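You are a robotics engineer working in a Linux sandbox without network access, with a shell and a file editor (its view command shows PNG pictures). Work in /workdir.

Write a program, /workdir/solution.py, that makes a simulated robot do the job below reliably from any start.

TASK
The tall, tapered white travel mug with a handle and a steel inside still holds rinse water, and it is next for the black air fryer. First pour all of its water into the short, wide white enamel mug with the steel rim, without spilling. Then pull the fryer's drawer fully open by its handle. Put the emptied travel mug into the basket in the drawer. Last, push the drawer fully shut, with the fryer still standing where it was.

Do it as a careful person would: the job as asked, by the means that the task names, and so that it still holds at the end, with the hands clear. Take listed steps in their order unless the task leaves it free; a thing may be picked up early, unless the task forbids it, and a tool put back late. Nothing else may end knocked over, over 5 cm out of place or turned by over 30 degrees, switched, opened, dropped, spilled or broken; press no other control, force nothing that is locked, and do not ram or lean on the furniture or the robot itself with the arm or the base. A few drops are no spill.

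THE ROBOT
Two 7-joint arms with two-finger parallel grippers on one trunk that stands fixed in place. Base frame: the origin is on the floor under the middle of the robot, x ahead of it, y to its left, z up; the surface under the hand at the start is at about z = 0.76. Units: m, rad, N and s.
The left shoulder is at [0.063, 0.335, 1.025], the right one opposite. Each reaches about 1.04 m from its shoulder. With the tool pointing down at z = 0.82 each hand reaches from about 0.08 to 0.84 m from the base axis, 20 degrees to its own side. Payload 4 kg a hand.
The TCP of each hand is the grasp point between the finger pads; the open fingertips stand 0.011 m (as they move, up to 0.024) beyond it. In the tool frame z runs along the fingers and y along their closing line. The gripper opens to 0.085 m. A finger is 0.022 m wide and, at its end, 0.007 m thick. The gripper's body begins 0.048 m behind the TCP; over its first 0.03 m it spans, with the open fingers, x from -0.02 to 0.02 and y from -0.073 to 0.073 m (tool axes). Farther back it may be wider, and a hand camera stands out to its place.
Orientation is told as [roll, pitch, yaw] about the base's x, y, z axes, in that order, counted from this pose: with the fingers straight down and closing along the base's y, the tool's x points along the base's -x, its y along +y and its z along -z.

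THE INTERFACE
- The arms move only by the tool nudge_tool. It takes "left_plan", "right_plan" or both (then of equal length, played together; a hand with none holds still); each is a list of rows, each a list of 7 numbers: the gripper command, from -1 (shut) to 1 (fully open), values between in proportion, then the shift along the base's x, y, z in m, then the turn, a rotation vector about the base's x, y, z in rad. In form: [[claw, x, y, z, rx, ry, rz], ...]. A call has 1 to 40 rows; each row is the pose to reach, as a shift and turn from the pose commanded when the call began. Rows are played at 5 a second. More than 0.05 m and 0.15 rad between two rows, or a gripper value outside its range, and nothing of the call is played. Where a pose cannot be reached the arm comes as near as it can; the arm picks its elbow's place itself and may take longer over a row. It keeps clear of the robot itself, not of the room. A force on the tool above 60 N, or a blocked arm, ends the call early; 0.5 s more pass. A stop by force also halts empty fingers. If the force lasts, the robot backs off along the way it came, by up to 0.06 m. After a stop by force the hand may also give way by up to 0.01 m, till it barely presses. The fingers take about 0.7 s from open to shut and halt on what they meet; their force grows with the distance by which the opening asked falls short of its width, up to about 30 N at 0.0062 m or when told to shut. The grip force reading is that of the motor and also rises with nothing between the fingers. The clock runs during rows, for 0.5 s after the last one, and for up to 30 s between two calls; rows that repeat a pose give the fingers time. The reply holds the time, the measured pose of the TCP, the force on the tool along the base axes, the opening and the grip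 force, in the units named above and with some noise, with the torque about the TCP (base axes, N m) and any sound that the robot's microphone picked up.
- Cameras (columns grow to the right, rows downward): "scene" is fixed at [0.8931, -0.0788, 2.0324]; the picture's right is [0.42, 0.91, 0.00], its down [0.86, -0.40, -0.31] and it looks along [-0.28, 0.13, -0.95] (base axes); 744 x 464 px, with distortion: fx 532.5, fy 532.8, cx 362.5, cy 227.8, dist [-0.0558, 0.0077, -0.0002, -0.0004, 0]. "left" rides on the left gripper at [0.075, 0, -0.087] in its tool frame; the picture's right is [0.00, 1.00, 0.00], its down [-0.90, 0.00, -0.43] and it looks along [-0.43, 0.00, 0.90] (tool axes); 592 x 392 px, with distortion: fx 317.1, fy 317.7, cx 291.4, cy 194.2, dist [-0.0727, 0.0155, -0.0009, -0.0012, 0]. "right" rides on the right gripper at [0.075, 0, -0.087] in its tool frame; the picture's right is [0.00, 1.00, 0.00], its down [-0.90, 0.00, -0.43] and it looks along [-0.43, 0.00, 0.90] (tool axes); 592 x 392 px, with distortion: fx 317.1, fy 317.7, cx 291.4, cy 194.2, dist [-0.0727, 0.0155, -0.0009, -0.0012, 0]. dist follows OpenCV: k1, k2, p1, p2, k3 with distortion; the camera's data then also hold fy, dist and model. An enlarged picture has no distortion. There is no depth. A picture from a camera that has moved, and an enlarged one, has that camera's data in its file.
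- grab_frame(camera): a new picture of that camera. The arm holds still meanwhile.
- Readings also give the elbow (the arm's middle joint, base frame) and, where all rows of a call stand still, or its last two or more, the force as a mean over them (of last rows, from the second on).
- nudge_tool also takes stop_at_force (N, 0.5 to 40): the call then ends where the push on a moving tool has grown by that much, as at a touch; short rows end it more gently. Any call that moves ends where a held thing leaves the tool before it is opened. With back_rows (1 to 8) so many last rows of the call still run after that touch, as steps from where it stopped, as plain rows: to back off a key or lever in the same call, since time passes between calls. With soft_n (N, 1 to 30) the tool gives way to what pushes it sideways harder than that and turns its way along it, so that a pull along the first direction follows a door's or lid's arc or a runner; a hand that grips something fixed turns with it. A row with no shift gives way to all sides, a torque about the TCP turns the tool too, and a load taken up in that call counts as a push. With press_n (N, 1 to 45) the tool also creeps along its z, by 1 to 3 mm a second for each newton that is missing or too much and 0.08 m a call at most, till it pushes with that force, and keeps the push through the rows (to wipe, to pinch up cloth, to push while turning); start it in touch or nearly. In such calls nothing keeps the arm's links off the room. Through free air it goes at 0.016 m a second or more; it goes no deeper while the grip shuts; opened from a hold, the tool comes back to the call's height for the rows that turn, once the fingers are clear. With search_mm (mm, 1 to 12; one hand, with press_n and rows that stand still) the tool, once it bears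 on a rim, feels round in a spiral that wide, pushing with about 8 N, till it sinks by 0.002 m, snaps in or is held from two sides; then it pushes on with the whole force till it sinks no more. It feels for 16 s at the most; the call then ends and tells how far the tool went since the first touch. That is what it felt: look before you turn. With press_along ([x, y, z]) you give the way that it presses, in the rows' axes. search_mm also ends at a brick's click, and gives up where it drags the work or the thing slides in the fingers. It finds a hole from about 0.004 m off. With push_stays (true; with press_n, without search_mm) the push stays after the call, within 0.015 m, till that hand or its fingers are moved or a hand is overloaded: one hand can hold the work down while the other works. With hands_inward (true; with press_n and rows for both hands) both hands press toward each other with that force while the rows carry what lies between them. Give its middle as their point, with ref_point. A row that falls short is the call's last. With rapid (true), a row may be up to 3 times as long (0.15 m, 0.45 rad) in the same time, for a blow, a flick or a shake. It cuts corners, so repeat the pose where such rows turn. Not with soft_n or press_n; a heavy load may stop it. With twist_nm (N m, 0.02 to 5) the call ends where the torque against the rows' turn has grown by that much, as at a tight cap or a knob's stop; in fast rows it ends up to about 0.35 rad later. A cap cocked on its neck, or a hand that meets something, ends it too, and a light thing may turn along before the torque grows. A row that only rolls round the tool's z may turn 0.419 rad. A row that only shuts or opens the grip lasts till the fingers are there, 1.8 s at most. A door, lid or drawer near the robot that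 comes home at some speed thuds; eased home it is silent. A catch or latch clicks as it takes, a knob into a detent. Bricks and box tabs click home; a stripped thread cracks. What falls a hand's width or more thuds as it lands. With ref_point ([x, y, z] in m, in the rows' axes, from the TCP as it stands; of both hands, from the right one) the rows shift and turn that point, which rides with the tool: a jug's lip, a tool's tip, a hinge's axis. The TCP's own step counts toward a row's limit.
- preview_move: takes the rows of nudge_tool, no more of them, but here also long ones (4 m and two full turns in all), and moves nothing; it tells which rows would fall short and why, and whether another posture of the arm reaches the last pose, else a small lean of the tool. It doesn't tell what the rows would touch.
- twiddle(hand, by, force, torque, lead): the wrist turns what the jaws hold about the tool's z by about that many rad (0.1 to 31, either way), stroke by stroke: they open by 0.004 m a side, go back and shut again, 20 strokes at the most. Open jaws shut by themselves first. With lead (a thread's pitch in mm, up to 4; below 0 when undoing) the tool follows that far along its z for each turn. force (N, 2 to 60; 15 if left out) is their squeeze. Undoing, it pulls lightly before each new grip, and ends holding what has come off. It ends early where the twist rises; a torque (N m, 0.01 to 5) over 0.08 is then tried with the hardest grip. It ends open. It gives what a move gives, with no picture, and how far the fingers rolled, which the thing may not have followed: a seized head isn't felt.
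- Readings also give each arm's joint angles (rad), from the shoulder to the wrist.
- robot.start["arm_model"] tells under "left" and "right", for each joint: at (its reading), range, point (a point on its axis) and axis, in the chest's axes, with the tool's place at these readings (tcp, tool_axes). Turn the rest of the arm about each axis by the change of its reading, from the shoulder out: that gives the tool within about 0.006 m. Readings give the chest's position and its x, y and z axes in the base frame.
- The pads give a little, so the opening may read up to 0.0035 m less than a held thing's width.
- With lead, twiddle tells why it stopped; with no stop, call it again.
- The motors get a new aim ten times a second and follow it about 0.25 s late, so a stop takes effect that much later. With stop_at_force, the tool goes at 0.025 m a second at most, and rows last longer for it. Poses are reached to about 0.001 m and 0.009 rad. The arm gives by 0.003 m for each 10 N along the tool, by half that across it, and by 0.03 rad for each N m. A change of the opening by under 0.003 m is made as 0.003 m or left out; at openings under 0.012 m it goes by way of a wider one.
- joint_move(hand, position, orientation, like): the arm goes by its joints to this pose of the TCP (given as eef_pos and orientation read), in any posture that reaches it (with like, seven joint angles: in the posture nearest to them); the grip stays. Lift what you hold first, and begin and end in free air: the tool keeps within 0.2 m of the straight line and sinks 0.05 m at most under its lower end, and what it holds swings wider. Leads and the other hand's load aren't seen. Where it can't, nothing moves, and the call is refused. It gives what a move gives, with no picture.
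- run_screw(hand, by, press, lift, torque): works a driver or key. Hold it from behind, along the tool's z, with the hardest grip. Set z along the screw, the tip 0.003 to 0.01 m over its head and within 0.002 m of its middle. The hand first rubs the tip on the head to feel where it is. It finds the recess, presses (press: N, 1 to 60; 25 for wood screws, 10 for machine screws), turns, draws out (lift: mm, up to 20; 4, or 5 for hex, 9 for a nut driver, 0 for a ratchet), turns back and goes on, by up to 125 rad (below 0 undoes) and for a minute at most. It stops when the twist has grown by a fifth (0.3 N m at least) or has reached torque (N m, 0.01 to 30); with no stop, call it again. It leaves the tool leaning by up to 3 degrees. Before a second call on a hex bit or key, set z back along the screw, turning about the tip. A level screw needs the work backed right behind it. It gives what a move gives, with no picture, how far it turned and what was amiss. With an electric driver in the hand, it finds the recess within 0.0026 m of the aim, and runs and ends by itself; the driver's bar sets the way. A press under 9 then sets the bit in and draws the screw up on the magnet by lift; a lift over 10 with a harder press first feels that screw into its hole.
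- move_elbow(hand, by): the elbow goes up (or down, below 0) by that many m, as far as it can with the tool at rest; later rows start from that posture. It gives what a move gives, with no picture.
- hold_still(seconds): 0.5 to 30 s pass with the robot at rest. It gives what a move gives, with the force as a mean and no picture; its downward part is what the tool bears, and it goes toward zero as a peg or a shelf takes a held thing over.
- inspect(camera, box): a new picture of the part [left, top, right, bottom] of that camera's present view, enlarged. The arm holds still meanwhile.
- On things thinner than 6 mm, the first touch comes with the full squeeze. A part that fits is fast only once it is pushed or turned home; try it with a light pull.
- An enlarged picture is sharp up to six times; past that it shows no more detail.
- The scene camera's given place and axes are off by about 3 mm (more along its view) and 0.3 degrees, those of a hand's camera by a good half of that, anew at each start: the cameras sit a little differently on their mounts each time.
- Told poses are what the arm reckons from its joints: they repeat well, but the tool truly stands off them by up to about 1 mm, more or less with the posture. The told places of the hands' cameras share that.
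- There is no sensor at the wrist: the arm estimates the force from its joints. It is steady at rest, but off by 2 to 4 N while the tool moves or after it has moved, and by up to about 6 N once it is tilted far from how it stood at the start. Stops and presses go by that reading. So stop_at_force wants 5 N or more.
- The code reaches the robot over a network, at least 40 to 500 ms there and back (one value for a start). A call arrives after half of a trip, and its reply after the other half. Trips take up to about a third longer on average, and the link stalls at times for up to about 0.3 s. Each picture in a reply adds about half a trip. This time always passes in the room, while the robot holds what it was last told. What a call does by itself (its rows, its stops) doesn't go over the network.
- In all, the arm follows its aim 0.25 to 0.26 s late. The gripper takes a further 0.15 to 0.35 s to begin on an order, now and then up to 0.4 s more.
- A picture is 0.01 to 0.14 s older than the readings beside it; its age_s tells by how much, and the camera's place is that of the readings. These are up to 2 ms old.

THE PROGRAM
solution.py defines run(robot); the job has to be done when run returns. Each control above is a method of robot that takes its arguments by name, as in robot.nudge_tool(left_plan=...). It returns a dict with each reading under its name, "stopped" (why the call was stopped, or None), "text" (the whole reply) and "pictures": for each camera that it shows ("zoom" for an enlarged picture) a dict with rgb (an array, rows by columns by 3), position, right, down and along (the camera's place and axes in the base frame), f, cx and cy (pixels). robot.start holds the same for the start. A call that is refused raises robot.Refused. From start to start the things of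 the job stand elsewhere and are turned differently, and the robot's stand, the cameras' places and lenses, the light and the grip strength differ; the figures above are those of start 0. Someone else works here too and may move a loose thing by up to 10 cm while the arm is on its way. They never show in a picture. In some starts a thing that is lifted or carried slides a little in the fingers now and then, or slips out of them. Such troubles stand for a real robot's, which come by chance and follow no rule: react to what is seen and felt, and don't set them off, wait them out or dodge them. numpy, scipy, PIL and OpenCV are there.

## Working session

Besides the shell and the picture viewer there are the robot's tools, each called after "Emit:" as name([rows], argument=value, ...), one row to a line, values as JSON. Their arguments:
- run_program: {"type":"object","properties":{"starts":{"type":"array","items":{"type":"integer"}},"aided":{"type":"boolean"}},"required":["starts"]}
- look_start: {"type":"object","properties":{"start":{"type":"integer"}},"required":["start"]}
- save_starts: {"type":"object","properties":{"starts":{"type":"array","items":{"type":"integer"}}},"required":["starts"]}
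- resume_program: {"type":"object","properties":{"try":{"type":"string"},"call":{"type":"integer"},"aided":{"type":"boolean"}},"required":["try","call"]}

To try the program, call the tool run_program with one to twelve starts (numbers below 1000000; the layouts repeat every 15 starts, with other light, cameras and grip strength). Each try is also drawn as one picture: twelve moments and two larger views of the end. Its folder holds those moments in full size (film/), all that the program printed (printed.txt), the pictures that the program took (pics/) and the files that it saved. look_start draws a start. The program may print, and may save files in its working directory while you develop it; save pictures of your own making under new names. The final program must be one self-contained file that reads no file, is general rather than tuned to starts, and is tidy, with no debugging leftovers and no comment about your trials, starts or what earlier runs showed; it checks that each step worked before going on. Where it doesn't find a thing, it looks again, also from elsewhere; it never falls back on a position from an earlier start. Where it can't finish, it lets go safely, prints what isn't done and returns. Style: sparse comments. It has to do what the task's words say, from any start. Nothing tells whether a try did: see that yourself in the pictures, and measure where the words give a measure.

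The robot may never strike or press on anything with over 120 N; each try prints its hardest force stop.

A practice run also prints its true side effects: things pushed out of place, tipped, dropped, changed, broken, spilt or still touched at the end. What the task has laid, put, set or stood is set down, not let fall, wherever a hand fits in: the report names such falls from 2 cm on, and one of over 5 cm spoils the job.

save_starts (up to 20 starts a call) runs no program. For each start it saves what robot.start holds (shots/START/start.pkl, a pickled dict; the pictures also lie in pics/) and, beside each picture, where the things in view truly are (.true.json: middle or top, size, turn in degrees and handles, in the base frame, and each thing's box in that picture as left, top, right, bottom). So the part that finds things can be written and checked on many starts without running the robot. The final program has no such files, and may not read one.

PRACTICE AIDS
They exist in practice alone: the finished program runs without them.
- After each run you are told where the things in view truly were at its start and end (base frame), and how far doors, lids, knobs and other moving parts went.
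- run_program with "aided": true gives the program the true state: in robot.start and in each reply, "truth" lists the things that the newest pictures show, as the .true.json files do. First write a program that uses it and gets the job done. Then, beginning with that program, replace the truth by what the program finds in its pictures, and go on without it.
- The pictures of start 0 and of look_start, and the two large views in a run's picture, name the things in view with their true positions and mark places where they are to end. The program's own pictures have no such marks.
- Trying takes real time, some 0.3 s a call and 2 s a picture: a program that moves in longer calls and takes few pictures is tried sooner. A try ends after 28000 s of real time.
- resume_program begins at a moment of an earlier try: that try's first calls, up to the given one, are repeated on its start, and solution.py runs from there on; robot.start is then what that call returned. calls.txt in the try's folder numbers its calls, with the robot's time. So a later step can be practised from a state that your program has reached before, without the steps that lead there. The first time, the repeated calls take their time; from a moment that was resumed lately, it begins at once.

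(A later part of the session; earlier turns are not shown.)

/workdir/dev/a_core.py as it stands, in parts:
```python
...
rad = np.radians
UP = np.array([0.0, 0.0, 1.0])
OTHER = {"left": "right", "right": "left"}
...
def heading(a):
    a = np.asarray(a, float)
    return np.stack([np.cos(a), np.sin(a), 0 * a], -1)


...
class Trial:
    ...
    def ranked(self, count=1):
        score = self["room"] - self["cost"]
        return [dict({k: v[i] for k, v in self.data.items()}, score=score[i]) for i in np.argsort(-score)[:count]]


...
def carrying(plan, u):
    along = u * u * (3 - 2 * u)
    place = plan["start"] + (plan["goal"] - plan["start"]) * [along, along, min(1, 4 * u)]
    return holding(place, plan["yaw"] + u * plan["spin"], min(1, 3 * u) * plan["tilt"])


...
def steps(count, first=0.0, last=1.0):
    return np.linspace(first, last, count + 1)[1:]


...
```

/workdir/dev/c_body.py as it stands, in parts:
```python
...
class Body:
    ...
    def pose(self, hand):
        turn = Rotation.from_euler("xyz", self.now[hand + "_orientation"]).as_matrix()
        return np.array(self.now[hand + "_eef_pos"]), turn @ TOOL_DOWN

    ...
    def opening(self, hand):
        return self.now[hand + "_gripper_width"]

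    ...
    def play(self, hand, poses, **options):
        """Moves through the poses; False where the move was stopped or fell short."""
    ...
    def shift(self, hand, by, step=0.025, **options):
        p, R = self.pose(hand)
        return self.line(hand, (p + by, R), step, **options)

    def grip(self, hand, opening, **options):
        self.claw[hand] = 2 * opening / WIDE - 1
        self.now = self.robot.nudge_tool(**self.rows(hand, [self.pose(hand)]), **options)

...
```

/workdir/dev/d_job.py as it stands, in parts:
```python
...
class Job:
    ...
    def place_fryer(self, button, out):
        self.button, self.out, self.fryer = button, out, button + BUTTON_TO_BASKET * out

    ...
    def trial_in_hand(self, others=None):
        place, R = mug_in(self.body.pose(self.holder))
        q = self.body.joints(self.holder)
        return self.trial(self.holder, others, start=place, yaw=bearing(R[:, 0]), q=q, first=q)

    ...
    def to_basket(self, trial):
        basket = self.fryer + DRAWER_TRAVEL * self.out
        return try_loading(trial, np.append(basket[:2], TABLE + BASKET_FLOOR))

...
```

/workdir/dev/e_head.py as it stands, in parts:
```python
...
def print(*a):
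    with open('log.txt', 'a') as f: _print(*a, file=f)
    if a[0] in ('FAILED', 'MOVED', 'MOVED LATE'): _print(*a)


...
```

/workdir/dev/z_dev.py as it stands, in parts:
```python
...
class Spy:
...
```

Emit:
run_program(starts=[8,10,11,12,13,14], aided=true)

```text
start 8: the program ran to its end; ended at 247 s after 128 calls; force stops 0; side effects: none; picture: runs/021_start8/film.png
truly, at the start (base frame, m): travel mug middle [0.423, 0.128, 0.822], turned 28.0 degrees; enamel mug middle [0.269, -0.244, 0.799], turned 153.0 degrees; air fryer drawer middle [0.803, 0.156, 0.864], slid to 0.0 (shut 0.0, open 0.235)
truly, at the end (base frame, m): travel mug middle [0.846, 0.248, 0.87], turned -153.0 degrees; enamel mug middle [0.269, -0.244, 0.799], turned 153.0 degrees; air fryer drawer middle [0.814, 0.174, 0.864], slid to 0.0 (shut 0.0, open 0.235); button guard middle [0.781, 0.098, 0.956], slid to 0.0 (shut 0.0, open 0.022); basket release button middle [0.782, 0.099, 0.95], slid to -0.0 (shut 0.0, open 0.005); green silicone wrap middle [0.766, -0.101, 0.762], its own corners [[0.83, -0.201, 0.766], [0.814, 0.008, 0.766], [0.702, -0.001, 0.766], [0.719, -0.21, 0.766]], 100% lying open; green silicone wrap hook bar middle [0.775, -0.216, 0.764], turned 95.0 degrees; green silicone wrap hasp middle [0.757, 0.008, 0.773], turned to 135.0 degrees (shut 0.0, open -80.0); tumbler lid middle [0.592, -0.012, 0.768], turned -70.0 degrees; green silicone wrap latch bar middle [0.757, 0.011, 0.764], turned 95.0 degrees; air fryer timer dial middle [0.808, 0.16, 1.045], turned to 0.0 degrees (shut 0.0, open 300.0); teal silicone wrap hasp middle [0.873, -0.137, 0.775], turned to 124.0 degrees (shut 0.0, open -80.0); teal silicone wrap latch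 bar middle [0.873, -0.138, 0.765], turned -89.0 degrees; teal silicone wrap middle [0.871, -0.027, 0.763], its own corners [[0.809, 0.076, 0.766], [0.813, -0.132, 0.768], [0.932, -0.129, 0.766], [0.928, 0.078, 0.766]], 100% lying open; butcher paper sheet middle [0.59, -0.316, 0.76], its own corners [[0.572, -0.167, 0.76], [0.47, -0.407, 0.761], [0.608, -0.465, 0.761], [0.71, -0.226, 0.76]], 100% lying open; air fryer temperature dial middle [0.83, 0.208, 1.066], turned to 0.0 degrees (shut 0.0, open 240.0)
truly, parts that move: air fryer drawer slides from 0 (shut) to 235 (open) mm: 0 at the start, 0 to 235 on the way, 0 at the end; air fryer timer dial turns from 0 (shut) to 300 (open) degrees: 0 at the start, 0 to 0 on the way, 0 at the end; button guard slides from 0 (shut) to 22 (open) mm: 0 at the start, 0 to 0 on the way, 0 at the end; basket release button slides from 0 (shut) to 5 (open) mm: -0 at the start, -0 to -0 on the way, -0 at the end; air fryer temperature dial turns from 0 (shut) to 240 (open) degrees: 0 at the start, 0 to 0 on the way, 0 at the end; green silicone wrap hasp turns from 0 (shut) to -80 (open) degrees: 128 at the start, 128 to 135 on the way, 135 at the end; tape drum turns from 0 (shut) to 360 (open) degrees: -0 at the start, -0 to -0 on the way, -0 at the end; teal silicone wrap hasp turns from 0 (shut) to -80 (open) degrees: 124 at the start, 124 to 124 on the way, 124 at the end
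Stopped: the drawer's button is not back in its place. Not done: shutting the drawer.

start 10: the program ran to its end; ended at 244 s after 134 calls; force stops 0; side effects: none; picture: runs/021_start10/film.png
truly, at the start (base frame, m): travel mug middle [0.519, 0.166, 0.822], turned -63.0 degrees; enamel mug middle [0.272, -0.133, 0.799], turned 170.0 degrees; air fryer drawer middle [0.803, 0.156, 0.864], slid to 0.0 (shut 0.0, open 0.235)
truly, at the end (base frame, m): travel mug middle [0.834, 0.225, 0.87], turned -133.0 degrees; enamel mug middle [0.272, -0.133, 0.799], turned 170.0 degrees; air fryer drawer middle [0.803, 0.156, 0.864], slid to 0.0 (shut 0.0, open 0.235); button guard middle [0.769, 0.08, 0.956], slid to 0.0 (shut 0.0, open 0.022); basket release button middle [0.77, 0.081, 0.95], slid to -0.0 (shut 0.0, open 0.005); green silicone wrap middle [0.766, -0.101, 0.762], its own corners [[0.83, -0.201, 0.766], [0.814, 0.008, 0.766], [0.702, -0.001, 0.766], [0.719, -0.21, 0.766]], 100% lying open; air fryer timer dial middle [0.796, 0.141, 1.045], turned to 0.0 degrees (shut 0.0, open 300.0); green silicone wrap hasp middle [0.757, 0.009, 0.774], turned to 128.0 degrees (shut 0.0, open -80.0); green silicone wrap hook bar middle [0.775, -0.216, 0.764], turned 95.0 degrees; tumbler lid middle [0.592, -0.012, 0.768], turned -70.0 degrees; green silicone wrap latch bar middle [0.757, 0.011, 0.764], turned 95.0 degrees; teal silicone wrap hasp middle [0.873, -0.137, 0.775], turned to 124.0 degrees (shut 0.0, open -80.0); teal silicone wrap latch bar middle [0.873, -0.138, 0.765], turned -89.0 degrees; teal silicone wrap middle [0.871, -0.027, 0.763], its own corners [[0.809, 0.076, 0.766], [0.813, -0.132, 0.768], [0.932, -0.129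, 0.766], [0.928, 0.078, 0.766]], 100% lying open; air fryer temperature dial middle [0.819, 0.189, 1.066], turned to 0.0 degrees (shut 0.0, open 240.0); butcher paper sheet middle [0.59, -0.316, 0.76], its own corners [[0.572, -0.167, 0.76], [0.47, -0.407, 0.761], [0.608, -0.465, 0.761], [0.71, -0.226, 0.76]], 100% lying open
truly, parts that move: air fryer drawer slides from 0 (shut) to 235 (open) mm: 0 at the start, 0 to 235 on the way, 0 at the end; air fryer temperature dial turns from 0 (shut) to 240 (open) degrees: 0 at the start, 0 to 0 on the way, 0 at the end; air fryer timer dial turns from 0 (shut) to 300 (open) degrees: 0 at the start, 0 to 0 on the way, 0 at the end; button guard slides from 0 (shut) to 22 (open) mm: 0 at the start, 0 to 0 on the way, 0 at the end; basket release button slides from 0 (shut) to 5 (open) mm: -0 at the start, -0 to -0 on the way, -0 at the end; green silicone wrap hasp turns from 0 (shut) to -80 (open) degrees: 128 at the start, 128 to 128 on the way, 128 at the end; tape drum turns from 0 (shut) to 360 (open) degrees: -0 at the start, -0 to -0 on the way, -0 at the end; teal silicone wrap hasp turns from 0 (shut) to -80 (open) degrees: 124 at the start, 124 to 124 on the way, 124 at the end
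Done.

start 11: the program ran to its end; ended at 185 s after 104 calls; force stops 0; side effects: none; picture: runs/021_start11/film.png
truly, at the start (base frame, m): travel mug middle [0.305, 0.22, 0.822], turned 53.0 degrees; enamel mug middle [0.316, -0.043, 0.799], turned 69.0 degrees; air fryer drawer middle [0.853, 0.156, 0.864], slid to 0.0 (shut 0.0, open 0.235)
truly, at the end (base frame, m): travel mug middle [0.883, 0.227, 0.87], turned 156.0 degrees; enamel mug middle [0.316, -0.043, 0.799], turned 69.0 degrees; air fryer drawer middle [0.853, 0.156, 0.864], slid to 0.0 (shut 0.0, open 0.235); button guard middle [0.82, 0.08, 0.956], slid to 0.0 (shut 0.0, open 0.022); basket release button middle [0.82, 0.081, 0.95], slid to -0.0 (shut 0.0, open 0.005); basket catch middle [0.84, 0.126, 0.941], slid to -0.0 (shut 0.0, open 0.012); air fryer timer dial middle [0.847, 0.141, 1.045], turned to 0.0 degrees (shut 0.0, open 300.0); green silicone wrap middle [0.816, -0.101, 0.762], its own corners [[0.88, -0.201, 0.766], [0.864, 0.008, 0.766], [0.752, -0.001, 0.766], [0.769, -0.21, 0.766]], 100% lying open; green silicone wrap hasp middle [0.807, 0.009, 0.774], turned to 128.0 degrees (shut 0.0, open -80.0); green silicone wrap hook bar middle [0.825, -0.216, 0.764], turned 95.0 degrees; green silicone wrap latch bar middle [0.807, 0.011, 0.764], turned 95.0 degrees; tumbler lid middle [0.642, -0.012, 0.768], turned -70.0 degrees; teal silicone wrap hasp middle [0.923, -0.137, 0.775], turned to 124.0 degrees (shut 0.0, open -80.0); teal silicone wrap latch bar middle [0.923, -0.138, 0.765], turned -89.0 degrees; air fryer temperature dial middle [0.869, 0.189, 1.066], turned to 0.0 degrees (shut 0.0, open 240.0); teal silicone wrap middle [0.921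, -0.027, 0.763], its own corners [[0.859, 0.076, 0.766], [0.863, -0.132, 0.768], [0.982, -0.129, 0.766], [0.978, 0.078, 0.766]], 100% lying open
truly, parts that move: air fryer drawer slides from 0 (shut) to 235 (open) mm: 0 at the start, 0 to 235 on the way, 0 at the end; tape drum turns from 0 (shut) to 360 (open) degrees: -0 at the start, -0 to -0 on the way, -0 at the end; button guard slides from 0 (shut) to 22 (open) mm: 0 at the start, 0 to 0 on the way, 0 at the end; basket release button slides from 0 (shut) to 5 (open) mm: -0 at the start, -0 to -0 on the way, -0 at the end; air fryer timer dial turns from 0 (shut) to 300 (open) degrees: 0 at the start, 0 to 0 on the way, 0 at the end; green silicone wrap hasp turns from 0 (shut) to -80 (open) degrees: 128 at the start, 128 to 128 on the way, 128 at the end; teal silicone wrap hasp turns from 0 (shut) to -80 (open) degrees: 124 at the start, 124 to 124 on the way, 124 at the end; air fryer temperature dial turns from 0 (shut) to 240 (open) degrees: 0 at the start, 0 to 0 on the way, 0 at the end
Done.

start 12: the program ran to its end; ended at 242 s after 141 calls; force stops 0; side effects: none; picture: runs/021_start12/film.png
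truly, at the start (base frame, m): travel mug middle [0.404, -0.025, 0.822], turned 110.0 degrees; enamel mug middle [0.403, -0.224, 0.799], turned 160.0 degrees; air fryer drawer middle [0.803, 0.206, 0.864], slid to 0.0 (shut 0.0, open 0.235)
truly, at the end (base frame, m): travel mug middle [0.834, 0.277, 0.87], turned -150.0 degrees; enamel mug middle [0.403, -0.224, 0.799], turned 160.0 degrees; air fryer drawer middle [0.803, 0.206, 0.864], slid to 0.0 (shut 0.0, open 0.235); button guard middle [0.77, 0.13, 0.956], slid to 0.0 (shut 0.0, open 0.022); basket release button middle [0.77, 0.131, 0.95], slid to -0.0 (shut 0.0, open 0.005); green silicone wrap middle [0.766, -0.051, 0.762], its own corners [[0.83, -0.151, 0.766], [0.814, 0.058, 0.766], [0.702, 0.049, 0.766], [0.719, -0.16, 0.766]], 100% lying open; air fryer timer dial middle [0.797, 0.191, 1.045], turned to 0.0 degrees (shut 0.0, open 300.0); green silicone wrap hasp middle [0.757, 0.059, 0.774], turned to 128.0 degrees (shut 0.0, open -80.0); green silicone wrap hook bar middle [0.775, -0.166, 0.764], turned 95.0 degrees; tumbler lid middle [0.592, 0.038, 0.768], turned -70.0 degrees; green silicone wrap latch bar middle [0.757, 0.061, 0.764], turned 95.0 degrees; teal silicone wrap hasp middle [0.873, -0.087, 0.775], turned to 124.0 degrees (shut 0.0, open -80.0); teal silicone wrap latch bar middle [0.873, -0.088, 0.765], turned -89.0 degrees; teal silicone wrap middle [0.871, 0.023, 0.763], its own corners [[0.809, 0.126, 0.766], [0.813, -0.082, 0.768], [0.932, -0.079, 0.766], [0.928, 0.128, 0.766]], 100% lying open; air fryer temperature dial middle [0.819, 0.239, 1.066], turned to 0.0 degrees (shut 0.0, open 240.0); butcher paper sheet middle [0.59, -0.266, 0.76], its own corners [[0.572, -0.117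, 0.76], [0.47, -0.357, 0.76], [0.608, -0.415, 0.761], [0.71, -0.176, 0.76]], 100% lying open
truly, parts that move: air fryer drawer slides from 0 (shut) to 235 (open) mm: 0 at the start, 0 to 235 on the way, 0 at the end; button guard slides from 0 (shut) to 22 (open) mm: 0 at the start, 0 to 0 on the way, 0 at the end; air fryer timer dial turns from 0 (shut) to 300 (open) degrees: 0 at the start, 0 to 0 on the way, 0 at the end; basket release button slides from 0 (shut) to 5 (open) mm: -0 at the start, -0 to -0 on the way, -0 at the end; air fryer temperature dial turns from 0 (shut) to 240 (open) degrees: 0 at the start, 0 to 0 on the way, 0 at the end; green silicone wrap hasp turns from 0 (shut) to -80 (open) degrees: 128 at the start, 128 to 128 on the way, 128 at the end; tape drum turns from 0 (shut) to 360 (open) degrees: -0 at the start, -0 to -0 on the way, -0 at the end; teal silicone wrap hasp turns from 0 (shut) to -80 (open) degrees: 124 at the start, 124 to 124 on the way, 124 at the end
Done.

start 13: the program ran to its end; ended at 207 s after 121 calls; force stops 0; side effects: none; picture: runs/021_start13/film.png
truly, at the start (base frame, m): travel mug middle [0.421, -0.064, 0.822], turned 126.0 degrees; enamel mug middle [0.273, -0.386, 0.799], turned -64.0 degrees; air fryer drawer middle [0.803, 0.156, 0.864], slid to 0.0 (shut 0.0, open 0.235)
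truly, at the end (base frame, m): travel mug middle [0.832, 0.225, 0.87], turned -133.0 degrees; enamel mug middle [0.273, -0.386, 0.799], turned -64.0 degrees; air fryer drawer middle [0.803, 0.156, 0.864], slid to 0.0 (shut 0.0, open 0.235); button guard middle [0.77, 0.08, 0.956], slid to 0.0 (shut 0.0, open 0.022); basket release button middle [0.77, 0.081, 0.95], slid to -0.0 (shut 0.0, open 0.005); green silicone wrap middle [0.766, -0.101, 0.762], its own corners [[0.83, -0.201, 0.766], [0.814, 0.008, 0.766], [0.702, -0.001, 0.766], [0.719, -0.21, 0.766]], 100% lying open; air fryer timer dial middle [0.797, 0.141, 1.045], turned to 0.0 degrees (shut 0.0, open 300.0); green silicone wrap hasp middle [0.757, 0.009, 0.774], turned to 128.0 degrees (shut 0.0, open -80.0); tumbler lid middle [0.592, -0.012, 0.768], turned -70.0 degrees; green silicone wrap hook bar middle [0.775, -0.216, 0.764], turned 95.0 degrees; green silicone wrap latch bar middle [0.757, 0.011, 0.764], turned 95.0 degrees; teal silicone wrap hasp middle [0.873, -0.137, 0.775], turned to 124.0 degrees (shut 0.0, open -80.0); teal silicone wrap latch bar middle [0.873, -0.138, 0.765], turned -89.0 degrees; air fryer temperature dial middle [0.819, 0.189, 1.066], turned to 0.0 degrees (shut 0.0, open 240.0); teal silicone wrap middle [0.871, -0.027, 0.763], its own corners [[0.809, 0.076, 0.766], [0.813, -0.132, 0.768], [0.932, -0.129, 0.766], [0.928, 0.078, 0.766]], 100% lying open; butcher paper sheet middle [0.59, -0.316, 0.76], its own corners [[0.572, -0.167, 0.76], [0.47, -0.407, 0.761], [0.608, -0.465, 0.761], [0.71, -0.226, 0.76]], 100% lying open
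truly, parts that move: air fryer drawer slides from 0 (shut) to 235 (open) mm: 0 at the start, 0 to 235 on the way, 0 at the end; button guard slides from 0 (shut) to 22 (open) mm: 0 at the start, 0 to 0 on the way, 0 at the end; air fryer timer dial turns from 0 (shut) to 300 (open) degrees: 0 at the start, 0 to 0 on the way, 0 at the end; basket release button slides from 0 (shut) to 5 (open) mm: -0 at the start, -0 to -0 on the way, -0 at the end; air fryer temperature dial turns from 0 (shut) to 240 (open) degrees: 0 at the start, 0 to 0 on the way, 0 at the end; green silicone wrap hasp turns from 0 (shut) to -80 (open) degrees: 128 at the start, 128 to 128 on the way, 128 at the end; teal silicone wrap hasp turns from 0 (shut) to -80 (open) degrees: 124 at the start, 124 to 124 on the way, 124 at the end; basket catch slides from 0 (shut) to 12 (open) mm: -0 at the start, -0 to -0 on the way, -0 at the end
Done.

start 14: the program ran to its end; ended at 238 s after 132 calls; force stops 0; side effects: none; picture: runs/021_start14/film.png
truly, at the start (base frame, m): travel mug middle [0.318, -0.111, 0.822], turned -176.0 degrees; enamel mug middle [0.449, -0.267, 0.799], turned -112.0 degrees; air fryer drawer middle [0.853, 0.206, 0.864], slid to 0.0 (shut 0.0, open 0.235)
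truly, at the end (base frame, m): travel mug middle [0.883, 0.279, 0.87], turned 139.0 degrees; enamel mug middle [0.449, -0.267, 0.799], turned -112.0 degrees; air fryer drawer middle [0.854, 0.206, 0.864], slid to 0.0 (shut 0.0, open 0.235); button guard middle [0.821, 0.129, 0.956], slid to 0.0 (shut 0.0, open 0.022); basket release button middle [0.822, 0.13, 0.95], slid to -0.0 (shut 0.0, open 0.005); basket catch middle [0.841, 0.176, 0.941], slid to -0.0 (shut 0.0, open 0.012); green silicone wrap middle [0.816, -0.051, 0.762], its own corners [[0.88, -0.151, 0.766], [0.864, 0.058, 0.766], [0.752, 0.049, 0.766], [0.769, -0.16, 0.766]], 100% lying open; air fryer timer dial middle [0.847, 0.191, 1.045], turned to 0.0 degrees (shut 0.0, open 300.0); green silicone wrap hasp middle [0.807, 0.059, 0.773], turned to 129.8 degrees (shut 0.0, open -80.0); green silicone wrap hook bar middle [0.825, -0.166, 0.764], turned 95.0 degrees; tumbler lid middle [0.642, 0.038, 0.768], turned -70.0 degrees; green silicone wrap latch bar middle [0.807, 0.061, 0.764], turned 95.0 degrees; teal silicone wrap hasp middle [0.923, -0.087, 0.775], turned to 124.0 degrees (shut 0.0, open -80.0); teal silicone wrap latch bar middle [0.923, -0.088, 0.765], turned -89.0 degrees; teal silicone wrap middle [0.921, 0.023, 0.763], its own corners [[0.859, 0.126, 0.766], [0.863, -0.082, 0.768], [0.982, -0.079, 0.766], [0.978, 0.128, 0.766]], 100% lying open; air fryer temperature dial middle [0.869, 0.239, 1.066], turned to 0.0 degrees (shut 0.0, open 240.0)
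truly, parts that move: air fryer drawer slides from 0 (shut) to 235 (open) mm: 0 at the start, 0 to 235 on the way, 0 at the end; green silicone wrap hasp turns from 0 (shut) to -80 (open) degrees: 128 at the start, 128 to 129.8 on the way, 129.8 at the end; button guard slides from 0 (shut) to 22 (open) mm: 0 at the start, 0 to 0 on the way, 0 at the end; basket release button slides from 0 (shut) to 5 (open) mm: -0 at the start, -0 to -0 on the way, -0 at the end; air fryer timer dial turns from 0 (shut) to 300 (open) degrees: 0 at the start, 0 to 0 on the way, 0 at the end; air fryer temperature dial turns from 0 (shut) to 240 (open) degrees: 0 at the start, 0 to 0 on the way, 0 at the end; teal silicone wrap hasp turns from 0 (shut) to -80 (open) degrees: 124 at the start, 124 to 124 on the way, 124 at the end; basket catch slides from 0 (shut) to 12 (open) mm: -0 at the start, -0 to -0 on the way, -0 at the end
Done.
```

```bash
cd /workdir && python3 dev/sm.py 021; for s in 8 14 10; do echo == $s; sed -n '/> open_drawer/,/< open_drawer/p;/> shut_drawer/,$p' runs/021_start$s/log.txt | grep -E "nudge|button" | cut -c1-130; done
```

```text
8 LLR:TFT hook ['129', '129'] tint 60 58 55 8 2 3 6 cup ['0.87 0.93 T'] plan ['0.427 200 -9 -30 -40'] F18 watch 4 ref 0 none 0 short 0 ["< shut_drawer FAILED the drawer's button is not back in its place"]
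10 LR:TT hook ['127', '127'] tint 37 32 43 1 4 3 14 cup ['0.84 0.80 T'] plan ['0.662 120 3 0 -40'] F6 watch 4 ref 0 none 0 short 0 
11 LL:TT hook ['129', '129'] tint 41 39 48 5 1 -4 -4 cup ['0.93 0.90 T'] plan ['0.768 340 107 0 40'] F7 watch 4 ref 0 none 0 short 0 
12 RRR:TFT hook ['128', '128'] tint 51 51 49 8 11 7 10 cup ['0.94 0.80 T'] plan ['0.779 120 190 0 0'] F8 watch 6 ref 0 none 0 short 0 
13 RR:TT hook ['130', '130'] tint 54 51 53 9 9 8 9 cup ['0.94 0.85 T'] plan ['0.418 100 154 -30 0'] F7 watch 4 ref 0 none 0 short 0 
14 RL:TT hook ['129', '129'] tint 53 54 50 10 9 10 -2 cup ['0.64 0.56 T'] plan ['0.774 240 -124 0 40'] F7 watch 5 ref 0 none 0 short 0 
== 8
  # 51 89.8 nudge right [0.2228, -0.5561, 1.0752] F [2.1, -2.4, 2.2] w 0.0704  
  # 54 99.8 nudge right [0.7162, -0.037, 0.9698] F [1.3, -2.9, 1.4] w 0.0704  
< button [0.7717, 0.0817, 0.953] 0.3s
  # 56 101.7 nudge right [0.7374, 0.0038, 0.936] F [2.1, -4.1, 2.0] w 0.0704  
  # 57 105.0 nudge right [0.7568, 0.049, 0.9005] F [1.6, -4.0, 0.9] w 0.0704  
  # 58 106.7 nudge right [0.7565, 0.0488, 0.9006] F [0.9, -3.2, 0.9] w 0.0354  
  # 59 113.2 nudge right [0.7491, 0.0311, 0.9007] F [2.9, -0.8, 0.8] w 0.0354  
  # 60 117.4 nudge right [0.6653, -0.1601, 0.9009] F [7.3, -1.3, 0.6] w 0.0354  
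  # 61 122.4 nudge right [0.6611, -0.1664, 0.9007] F [5.6, -1.5, 0.8] w 0.0354 stopped in row 22 (right hand): the force on the to
  # 62 123.9 nudge right [0.6611, -0.1664, 0.9007] F [4.2, -2.3, 0.3] w 0.0707  
  # 63 125.6 nudge right [0.6177, -0.2559, 0.9696] F [2.3, -3.7, 1.3] w 0.0707  
< button [0.6766, -0.1325, 0.953] 0.3s
  # 65 127.6 nudge right [0.5827, -0.3294, 1.0274] F [4.9, -4.0, 0.3] w 0.0707  
  # 112 211.3 nudge right [0.6594, -0.0163, 1.1839] F [2.9, 0.0, -0.9] w 0.0704  
  # 115 221.3 nudge right [0.6241, -0.2559, 0.9694] F [4.9, -3.2, 0.8] w 0.0704  
< button [0.666, -0.158, 0.953] 0.3s
  # 117 222.9 nudge right [0.6321, -0.236, 0.9356] F [5.2, -3.8, 0.1] w 0.0704  
  # 118 226.2 nudge right [0.6518, -0.191, 0.901] F [3.2, -3.3, 2.0] w 0.0704  
  # 119 227.9 nudge right [0.6513, -0.1911, 0.9011] F [1.9, -2.9, 2.1] w 0.0357  
  # 120 233.0 nudge right [0.749, 0.0308, 0.9157] F [-4.5, -17.5, 0.4] w 0.0357  ['heard: click']
  # 121 236.9 nudge right [0.7571, 0.0429, 0.9153] F [-3.0, -17.1, 0.5] w 0.0357  
  # 122 238.6 nudge right [0.7587, 0.0463, 0.9155] F [-3.5, -17.0, 1.0] w 0.0357  
  # 123 239.9 nudge right [0.7592, 0.0488, 0.9155] F [-3.2, -17.6, 1.8] w 0.0357  
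  # 124 240.8 nudge right [0.7604, 0.049, 0.9155] F [-3.0, -17.9, 1.1] w 0.0357  
  # 125 242.7 nudge right [0.7604, 0.0488, 0.9156] F [3.7, -2.7, 1.6] w 0.0704  
  # 126 244.5 nudge right [0.7173, -0.0367, 0.9725] F [3.8, -2.7, 1.4] w 0.0704  
< button [0.7828, 0.0989, 0.953] 0.3s
  # 128 246.7 nudge right [0.683, -0.1191, 1.0178] F [4.5, -2.8, 1.3] w 0.0704  
< shut_drawer FAILED the drawer's button is not back in its place
== 14
  # 61 98.9 nudge right [0.3012, -0.0646, 1.0262] F [0.5, 1.0, -1.2] w 0.0704  
  # 64 109.2 nudge right [0.7619, 0.009, 0.9696] F [0.4, 0.6, -1.5] w 0.0704  
< button [0.8221, 0.1312, 0.953] 0.3s
  # 66 111.0 nudge right [0.7875, 0.0534, 0.9348] F [0.7, 0.0, 0.0] w 0.0704  
  # 67 114.0 nudge right [0.8068, 0.0981, 0.9002] F [1.0, 0.9, 1.1] w 0.0704  
  # 68 115.6 nudge right [0.8065, 0.0981, 0.901] F [-1.7, 0.8, 0.8] w 0.0354  
  # 69 122.0 nudge right [0.799, 0.0805, 0.9011] F [1.3, 3.8, -0.7] w 0.0354  
  # 70 126.2 nudge right [0.7164, -0.1103, 0.9009] F [2.7, 2.3, 0.8] w 0.0354  
  # 71 130.8 nudge right [0.7123, -0.1176, 0.9012] F [0.8, 2.1, 0.9] w 0.0354 stopped in row 20 (right hand): the force on the too
  # 72 132.2 nudge right [0.7124, -0.1176, 0.9011] F [0.9, -0.3, 0.5] w 0.0707  
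  # 73 133.8 nudge right [0.6722, -0.2088, 0.9689] F [0.9, 0.1, -1.6] w 0.0707  
< button [0.7281, -0.0844, 0.953] 0.3s
  # 75 136.0 nudge right [0.6389, -0.284, 1.0253] F [0.7, 0.2, -1.7] w 0.0707  
  # 110 196.6 nudge right [0.6389, -0.2841, 1.0252] F [0.2, 0.6, -0.1] w 0.0707  
  # 119 216.3 nudge right [0.6757, -0.2086, 0.9694] F [0.4, 1.1, 0.1] w 0.0707  
< button [0.728, -0.0843, 0.953] 0.3s
  # 121 218.0 nudge right [0.6933, -0.1617, 0.9354] F [1.1, -0.9, -0.8] w 0.0707  
  # 122 221.0 nudge right [0.7149, -0.1183, 0.901] F [0.8, 0.8, -0.3] w 0.0707  
  # 123 222.6 nudge right [0.7138, -0.1181, 0.9013] F [-1.5, 1.1, 0.1] w 0.0354  
  # 124 227.0 nudge right [0.804, 0.0904, 0.9012] F [-0.6, -0.9, 0.5] w 0.0354  
  # 125 228.6 nudge right [0.8067, 0.0967, 0.9013] F [6.1, 3.8, -1.3] w 0.0354  ['heard: click']
  # 126 229.4 nudge right [0.8067, 0.0967, 0.9013] F [5.7, 3.4, -1.2] w 0.0354  
  # 127 230.7 nudge right [0.8068, 0.097, 0.9014] F [-0.7, 1.5, -1.2] w 0.0354  
  # 128 231.9 nudge right [0.8071, 0.0971, 0.9013] F [-2.7, -1.9, 0.0] w 0.0354  
  # 129 233.7 nudge right [0.8072, 0.0971, 0.9012] F [2.1, -0.3, -0.9] w 0.0707  
  # 130 235.3 nudge right [0.7693, 0.0089, 0.9707] F [-0.9, 0.8, 1.0] w 0.0707  
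< button [0.8229, 0.1308, 0.953] 0.3s
  # 132 238.0 nudge right [0.7383, -0.0666, 1.0284] F [-0.4, 0.6, 0.3] w 0.0707  
== 10
  # 57 98.9 nudge right [-0.1504, -0.1619, 1.1022] F [-2.5, 2.2, -2.2] w 0.0701  
  # 66 116.0 nudge right [0.7116, -0.049, 0.9689] F [-1.4, 1.4, -2.1] w 0.0703  
< button [0.7693, 0.0799, 0.953] 0.3s
  # 68 118.3 nudge right [0.736, 0.0018, 0.9366] F [-2.5, 1.8, -2.3] w 0.0703  
  # 69 121.7 nudge right [0.7542, 0.0466, 0.901] F [-3.1, 0.9, -1.3] w 0.0703  
  # 70 123.5 nudge right [0.7557, 0.046, 0.9009] F [-0.6, 1.0, -1.8] w 0.0353  
  # 71 129.9 nudge right [0.7482, 0.0287, 0.9011] F [2.1, 3.1, -1.0] w 0.0353  
  # 72 134.1 nudge right [0.6654, -0.1615, 0.9009] F [2.9, 3.5, -1.8] w 0.0353  
  # 73 139.8 nudge right [0.6591, -0.1691, 0.9008] F [-1.9, 1.7, -2.7] w 0.0353 stopped in row 26 (right hand): the force on the t
  # 74 141.0 nudge right [0.6599, -0.1699, 0.901] F [-2.1, 2.2, -2.5] w 0.0701  
  # 75 143.3 nudge right [0.6208, -0.2591, 0.9692] F [-1.6, 1.9, -0.9] w 0.0701  
< button [0.6736, -0.1346, 0.953] 0.3s
  # 77 145.1 nudge right [0.5869, -0.334, 1.027] F [-1.3, 2.0, -3.2] w 0.0701  
  # 112 206.6 nudge right [0.6636, -0.0063, 1.1876] F [-1.0, 0.8, -1.4] w 0.0703  
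  # 121 223.2 nudge right [0.6219, -0.2591, 0.9695] F [-2.5, 2.4, -1.4] w 0.0703  
< button [0.674, -0.1352, 0.953] 0.3s
  # 123 224.8 nudge right [0.6404, -0.2123, 0.9357] F [-2.6, 0.2, 0.7] w 0.0703  
  # 124 227.7 nudge right [0.6593, -0.1689, 0.9014] F [-2.6, 0.3, -1.6] w 0.0703  
  # 125 229.1 nudge right [0.6592, -0.1692, 0.9009] F [-3.9, -0.4, -2.1] w 0.0353  
  # 126 233.5 nudge right [0.7512, 0.039, 0.9007] F [-0.9, -2.3, -1.5] w 0.0353  
  # 127 234.8 nudge right [0.7535, 0.0442, 0.9007] F [4.5, 3.7, -1.2] w 0.0353  
  # 128 235.6 nudge right [0.7534, 0.045, 0.9008] F [2.3, 2.6, -1.1] w 0.0353  ['heard: click']
  # 129 236.8 nudge right [0.7536, 0.0454, 0.9008] F [0.2, 0.3, -1.0] w 0.0353  
  # 130 237.9 nudge right [0.7538, 0.0454, 0.9009] F [-4.3, -3.4, -0.6] w 0.0353  
  # 131 240.2 nudge right [0.7538, 0.0454, 0.901] F [-1.9, 1.4, -2.0] w 0.0701  
  # 132 242.5 nudge right [0.715, -0.0421, 0.9697] F [-2.1, 2.2, -2.1] w 0.0701  
< button [0.7684, 0.0802, 0.953] 0.3s
  # 134 244.3 nudge right [0.6817, -0.1171, 1.0269] F [-1.7, 1.8, -3.0] w 0.0701  
```

```bash
cd /workdir && sed -n '/> load/,/< take_drawer/p' runs/021_start8/log.txt | grep -E "nudge|joint|> |grab" | cut -c1-150; ls runs/021_start8/pics | grep png | tail -22 | tr '\n' ' '
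```

```text
> load
> fetch
  # 66 128.6 nudge left [0.3796, 0.1688, 1.027] F [-1.2, 1.0, 1.1] w 0.0483  
  # 67 130.5 joint left [0.3808, 0.1686, 1.0253] F [-0.3, -0.4, 0.4] w 0.0483  
  # 68 132.2 joint left [0.383, 0.1679, 1.0268] F [-0.4, 0.2, 0.6] w 0.0483  
> come_down left
  # 69 grab left ((t [0.4088, 0.1188, 0.884] -1.047 0) (e [0.2819, -0.2506, 0.838] -0.471 0))
  # 71 137.8 nudge left [0.3826, 0.1686, 0.917] F [0.3, -0.1, -0.2] w 0.0483  
  # 72 grab left ((t [0.3637, 0.1548, 0.884] -1.047 0) (e [0.2819, -0.2506, 0.838] -0.471 0))
  # 74 139.3 nudge left [0.3825, 0.1686, 0.9173] F [0.3, -0.2, -0.1] w 0.0483  
  # 75 141.6 nudge left [0.3823, 0.1679, 1.0269] F [-0.1, 0.7, -0.3] w 0.0483  
  # 76 grab left ((t [0.3637, 0.1548, 0.884] -1.047 0) (e [0.2819, -0.2506, 0.838] -0.471 0))
> fetch
> watch left
  # 78 145.3 joint left [0.4344, 0.3684, 1.0691] F [0.5, 0.5, 1.0] w 0.0483  
  # 79 148.1 joint left [0.3696, 0.5867, 1.1322] F [0.1, 0.7, 0.9] w 0.0483  
  # 80 149.3 nudge right [0.583, -0.3293, 1.0269] F [4.2, -4.2, 0.7] w 0.0476  
  # 81 151.8 joint right [0.591, -0.2659, 1.0278] F [3.6, -2.9, 1.1] w 0.0476  
  # 82 154.3 joint right [0.5944, -0.2041, 1.0305] F [3.6, -1.9, 0.8] w 0.0476  
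  # 83 156.7 joint right [0.5956, -0.1439, 1.0365] F [3.2, -2.9, 1.4] w 0.0476  
  # 84 159.1 joint right [0.5947, -0.0818, 1.0488] F [4.3, -2.6, -0.3] w 0.0476  
  # 85 161.6 joint right [0.5452, 0.0029, 1.0358] F [2.7, -3.0, 0.9] w 0.0476  
  # 86 164.0 joint right [0.4865, 0.0783, 1.0273] F [1.7, -1.2, -0.6] w 0.0476  
  # 87 166.6 joint right [0.4182, 0.1452, 1.0249] F [1.6, -0.9, 0.4] w 0.0476  
  # 88 169.0 joint right [0.3375, 0.2024, 1.0266] F [0.8, -0.1, -0.4] w 0.0476  
> come_down right
  # 89 grab right ((t [0.3637, 0.1548, 0.884] -1.047 0) (e [0.2819, -0.2506, 0.838] -0.471 0))
  # 91 174.7 nudge right [0.3371, 0.2004, 0.9172] F [0.9, -0.7, 1.0] w 0.0476  
  # 92 grab right ((t [0.3637, 0.1548, 0.884] -1.047 0) (e [0.2819, -0.2506, 0.838] -0.471 0))
  # 94 178.9 nudge right [0.3377, 0.2004, 0.8468] F [2.0, 0.1, 0.2] w 0.0476  
  # 95 grab right ((t [0.3637, 0.1548, 0.884] -1.047 0) (e [0.2819, -0.2506, 0.838] -0.471 0))
> hook right
  # 96 180.8 nudge right [0.3374, 0.2005, 0.8469] F [1.7, 0.2, -0.1] w 0.0129  
  # 97 182.3 nudge right [0.3373, 0.2008, 0.8624] F [1.4, -0.7, -3.8] w 0.0129  
  # 98 grab right ((t [0.3657, 0.1518, 0.9] -1.047 1) (e [0.2819, -0.2506, 0.838] -0.471 0))
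  # 99 184.8 nudge right [0.3373, 0.2005, 0.9476] F [0.0, -0.6, -3.2] w 0.0136  
  # 100 grab right ((t [0.3657, 0.1518, 0.983] -1.047 2) (e [0.2819, -0.2506, 0.838] -0.471 0))
  # 101 191.4 nudge right [0.6982, -0.0096, 1.0463] F [2.4, -0.7, -2.5] w 0.0136  
  # 102 grab right ((t [0.7556, 0.0189, 1.097] 0.471 22) (e [0.2819, -0.2506, 0.838] -0.471 0))
> set_in_basket
  # 103 198.6 nudge right [0.7029, -0.0069, 0.9078] F [1.7, -1.3, -2.7] w 0.0136  
  # 104 199.6 nudge right [0.7033, -0.0084, 0.9045] F [1.0, -0.2, -3.3] w 0.0136  
  # 105 201.9 nudge right [0.7031, -0.0085, 0.8894] F [2.3, 0.3, -0.6] w 0.0136  
  # 106 203.4 nudge right [0.7033, -0.0082, 0.8894] F [2.4, -0.4, -0.7] w 0.0483  
  # 107 206.5 nudge right [0.6982, -0.01, 1.0458] F [1.0, -0.9, -0.3] w 0.0483  
> watch right
  # 108 208.1 joint right [0.6807, -0.0087, 1.1125] F [3.0, 0.3, -1.0] w 0.0483  
  # 109 209.3 joint right [0.6592, -0.0163, 1.1839] F [2.7, -0.3, -1.1] w 0.0483  
  # 110 grab right ((t [0.7546, 0.0169, 0.924] 0.471 3) (e [0.2819, -0.2506, 0.838] -0.471 0))
> shut_drawer
> take_drawer
  # 112 211.3 nudge right [0.6594, -0.0163, 1.1839] F [2.9, 0.0, -0.9] w 0.0704  
  # 113 215.4 joint right [0.8559, -0.2577, 1.2499] F [3.5, -0.9, -0.3] w 0.0704  
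  # 114 219.5 joint right [0.5909, -0.3323, 1.0272] F [3.9, -1.7, 0.6] w 0.0704  
  # 115 221.3 nudge right [0.6241, -0.2559, 0.9694] F [4.9, -3.2, 0.8] w 0.0704  
  # 116 grab right ((t [0.7546, 0.0169, 0.924] 0.471 3) (e [0.2819, -0.2506, 0.838] -0.471 0))
  # 117 222.9 nudge right [0.6321, -0.236, 0.9356] F [5.2, -3.8, 0.1] w 0.0704  
  # 118 226.2 nudge right [0.6518, -0.191, 0.901] F [3.2, -3.3, 2.0] w 0.0704  
  # 119 227.9 nudge right [0.6513, -0.1911, 0.9011] F [1.9, -2.9, 2.1] w 0.0357  
062_left.png 063_zoom.png 070_right.png 082_right.png 088_left.png 089_zoom.png 092_left.png 093_zoom.png 096_left.png 097_zoom.png 112_right.png 113_zoom.png 116_right.png 117_zoom.png 119_right.png 122_right.png 125_right.png 127_right.png 137_right.png 138_zoom.png 144_right.png 156_right.png 
```

View /workdir/runs/021_start8/film.png

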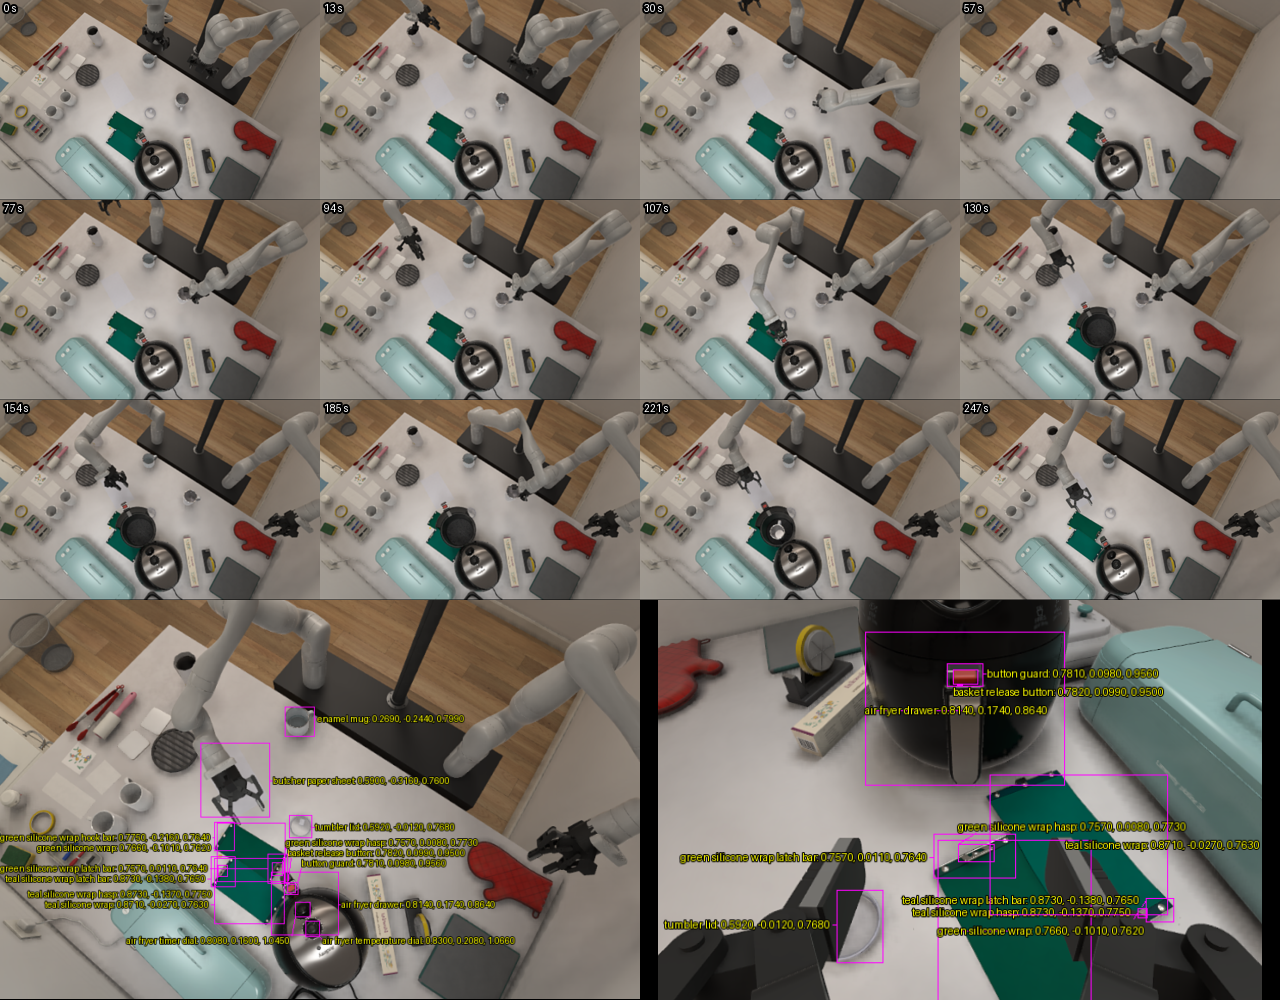

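```bash
cd /workdir && for d in runs/021_start* runs/018_start9; do echo == $d; sed -n '/> set_in_basket/,/< set_in_basket/p' $d/log.txt | grep -E "nudge|grab" | sed -n '2,4p;6p' | cut -c1-110; done; grep -h "tilt 2\|w 0.013[3-9]" runs/021*/log.txt | wc -l;  grep -c "w 0.013[3-9]" runs/021*/log.txt runs/017*/log.txt
```

```text
== runs/021_start10
  # 104 195.1 nudge right [0.7106, -0.0208, 0.904] F [0.5, 0.2, -1.9] w 0.0127  
  # 105 197.3 nudge right [0.7103, -0.021, 0.8901] F [-0.9, -1.0, 0.3] w 0.0127  
  # 106 198.7 nudge right [0.7101, -0.0208, 0.8897] F [-0.9, 0.3, 0.5] w 0.0485  
  # 110 grab right ((t [0.7509, 0.0238, 0.932] 0.820 0) (e [0.2863, -0.1355, 0.838] -0.175 0))
== runs/021_start11
  # 78 144.2 nudge left [0.7515, 0.0284, 0.9035] F [0.5, 1.0, -3.5] w 0.0129  
  # 79 146.5 nudge left [0.751, 0.0281, 0.8946] F [0.6, 0.0, -1.2] w 0.0129 stopped in row 8 (left hand): the 
  # 80 148.7 nudge left [0.7512, 0.0287, 0.8937] F [-0.4, 0.6, -0.8] w 0.0483  
  # 84 grab left ((t [0.805, 0.0049, 0.932] -0.419 0) (e [0.3108, -0.0565, 0.838] -1.937 0))
== runs/021_start12
  # 117 198.7 nudge right [0.7051, 0.0417, 0.9027] F [-1.4, 0.7, -2.4] w 0.0128  
  # 118 201.0 nudge right [0.7043, 0.0422, 0.8949] F [-0.1, 0.2, -0.4] w 0.0128 stopped in row 8 (right hand):
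  # 119 202.4 nudge right [0.7053, 0.0419, 0.8949] F [0.1, -0.3, 0.7] w 0.0483  
  # 123 grab right ((t [0.7552, 0.0707, 0.932] 0.524 0) (e [0.4166, -0.229, 0.838] -0.349 0))
== runs/021_start13
  # 91 161.3 nudge right [0.7116, -0.0208, 0.9027] F [-0.4, 0.8, -2.3] w 0.013  
  # 92 163.5 nudge right [0.7116, -0.0199, 0.8949] F [-1.0, 0.5, -0.1] w 0.013 stopped in row 8 (right hand): 
  # 93 164.9 nudge right [0.7117, -0.0199, 0.895] F [-0.8, 0.2, 0.8] w 0.049  
  # 97 grab right ((t [0.7499, 0.0218, 0.932] 0.820 0) (e [0.2666, -0.373, 0.838] 2.025 0))
== runs/021_start14
  # 100 182.3 nudge left [0.7591, 0.0892, 0.9031] F [0.8, -0.6, -0.8] w 0.0129  
  # 101 184.5 nudge left [0.7587, 0.0884, 0.8887] F [1.3, -1.0, 0.9] w 0.0129  
  # 102 185.9 nudge left [0.7596, 0.0892, 0.8893] F [0.0, -1.7, 1.6] w 0.0483  
  # 106 grab left ((t [0.8032, 0.0525, 0.932] -0.716 0) (e [0.4544, -0.2536, 0.838] 1.187 0))
== runs/021_start8
  # 104 199.6 nudge right [0.7033, -0.0084, 0.9045] F [1.0, -0.2, -3.3] w 0.0136  
  # 105 201.9 nudge right [0.7031, -0.0085, 0.8894] F [2.3, 0.3, -0.6] w 0.0136  
  # 106 203.4 nudge right [0.7033, -0.0082, 0.8894] F [2.4, -0.4, -0.7] w 0.0483  
  # 110 grab right ((t [0.7546, 0.0169, 0.924] 0.471 3) (e [0.2819, -0.2506, 0.838] -0.471 0))
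== runs/018_start9
  # 91 171.5 nudge right [0.71, -0.07, 0.9033] F [-0.6, -0.9, -0.8] w 0.0128  
  # 92 173.7 nudge right [0.7097, -0.0705, 0.8898] F [0.3, -1.5, 1.7] w 0.0128  
  # 93 175.1 nudge right [0.7099, -0.0702, 0.8894] F [-0.1, -1.1, 0.5] w 0.0404  
  # 97 grab right ((t [0.7518, -0.0291, 0.932] 0.750 0) (e [0.3409, -0.1744, 0.838] 0.820 0))
15
runs/021_start10/log.txt:0
runs/021_start11/log.txt:10
runs/021_start12/log.txt:0
runs/021_start13/log.txt:0
runs/021_start14/log.txt:0
runs/021_start8/log.txt:5
runs/017_start1/log.txt:0
runs/017_start2/log.txt:0
runs/017_start3/log.txt:0
runs/017_start4/log.txt:0
runs/017_start5/log.txt:0
runs/017_start6/log.txt:0
runs/017_start7/log.txt:5
```

```bash
cd /workdir && cat > dev/e11.py <<'EOF'

mount_error = lambda *a: np.zeros(3)
def run(robot):
    robot.start.setdefault('pictures', {})
    for h in OTHER: robot.start['pictures'][h] = robot.grab_frame(camera=h)['pictures'][h]
    job = Job(Spy(robot)); b = job.body; hand = 'left'; job.holder = hand
    job.place_fryer(np.array([0.771, 0.081, 0.953]), heading(rad(-113.8)))
    def show():
        r = robot.grab_frame(camera=hand); p, R = b.pose(hand)
        a = [t for t in r['truth'] if t['name'] == 'travel mug']
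        print(b.now['clock'], p.round(3), b.opening(hand), b.now['stopped'], *([np.round((np.array(a[0]['centre']) - p) @ R * 1000), a[0]['tilt']] if a else []))
    b.claw[hand] = 0.0
    b.shift(hand, 0.0045 * heading(-2.635)); b.grip(hand, 0); show()
    b.shift(hand, 0.015 * UP, 0.004); show(); b.shift(hand, 0.085 * UP, 0.012); show()
    plan = job.to_basket(job.trial_in_hand()).ranked()[0]
    for u in steps(23).reshape(-1, 1)[:20].reshape(-1, 4):
        ok = b.play(hand, [carrying(plan, x) for x in u]); show()
        if not ok: break
EOF
cat dev/a_core.py dev/b_see.py dev/c_body.py dev/d_job.py dev/z_dev.py dev/e11.py > solution.py
```

```text
(no output)
```

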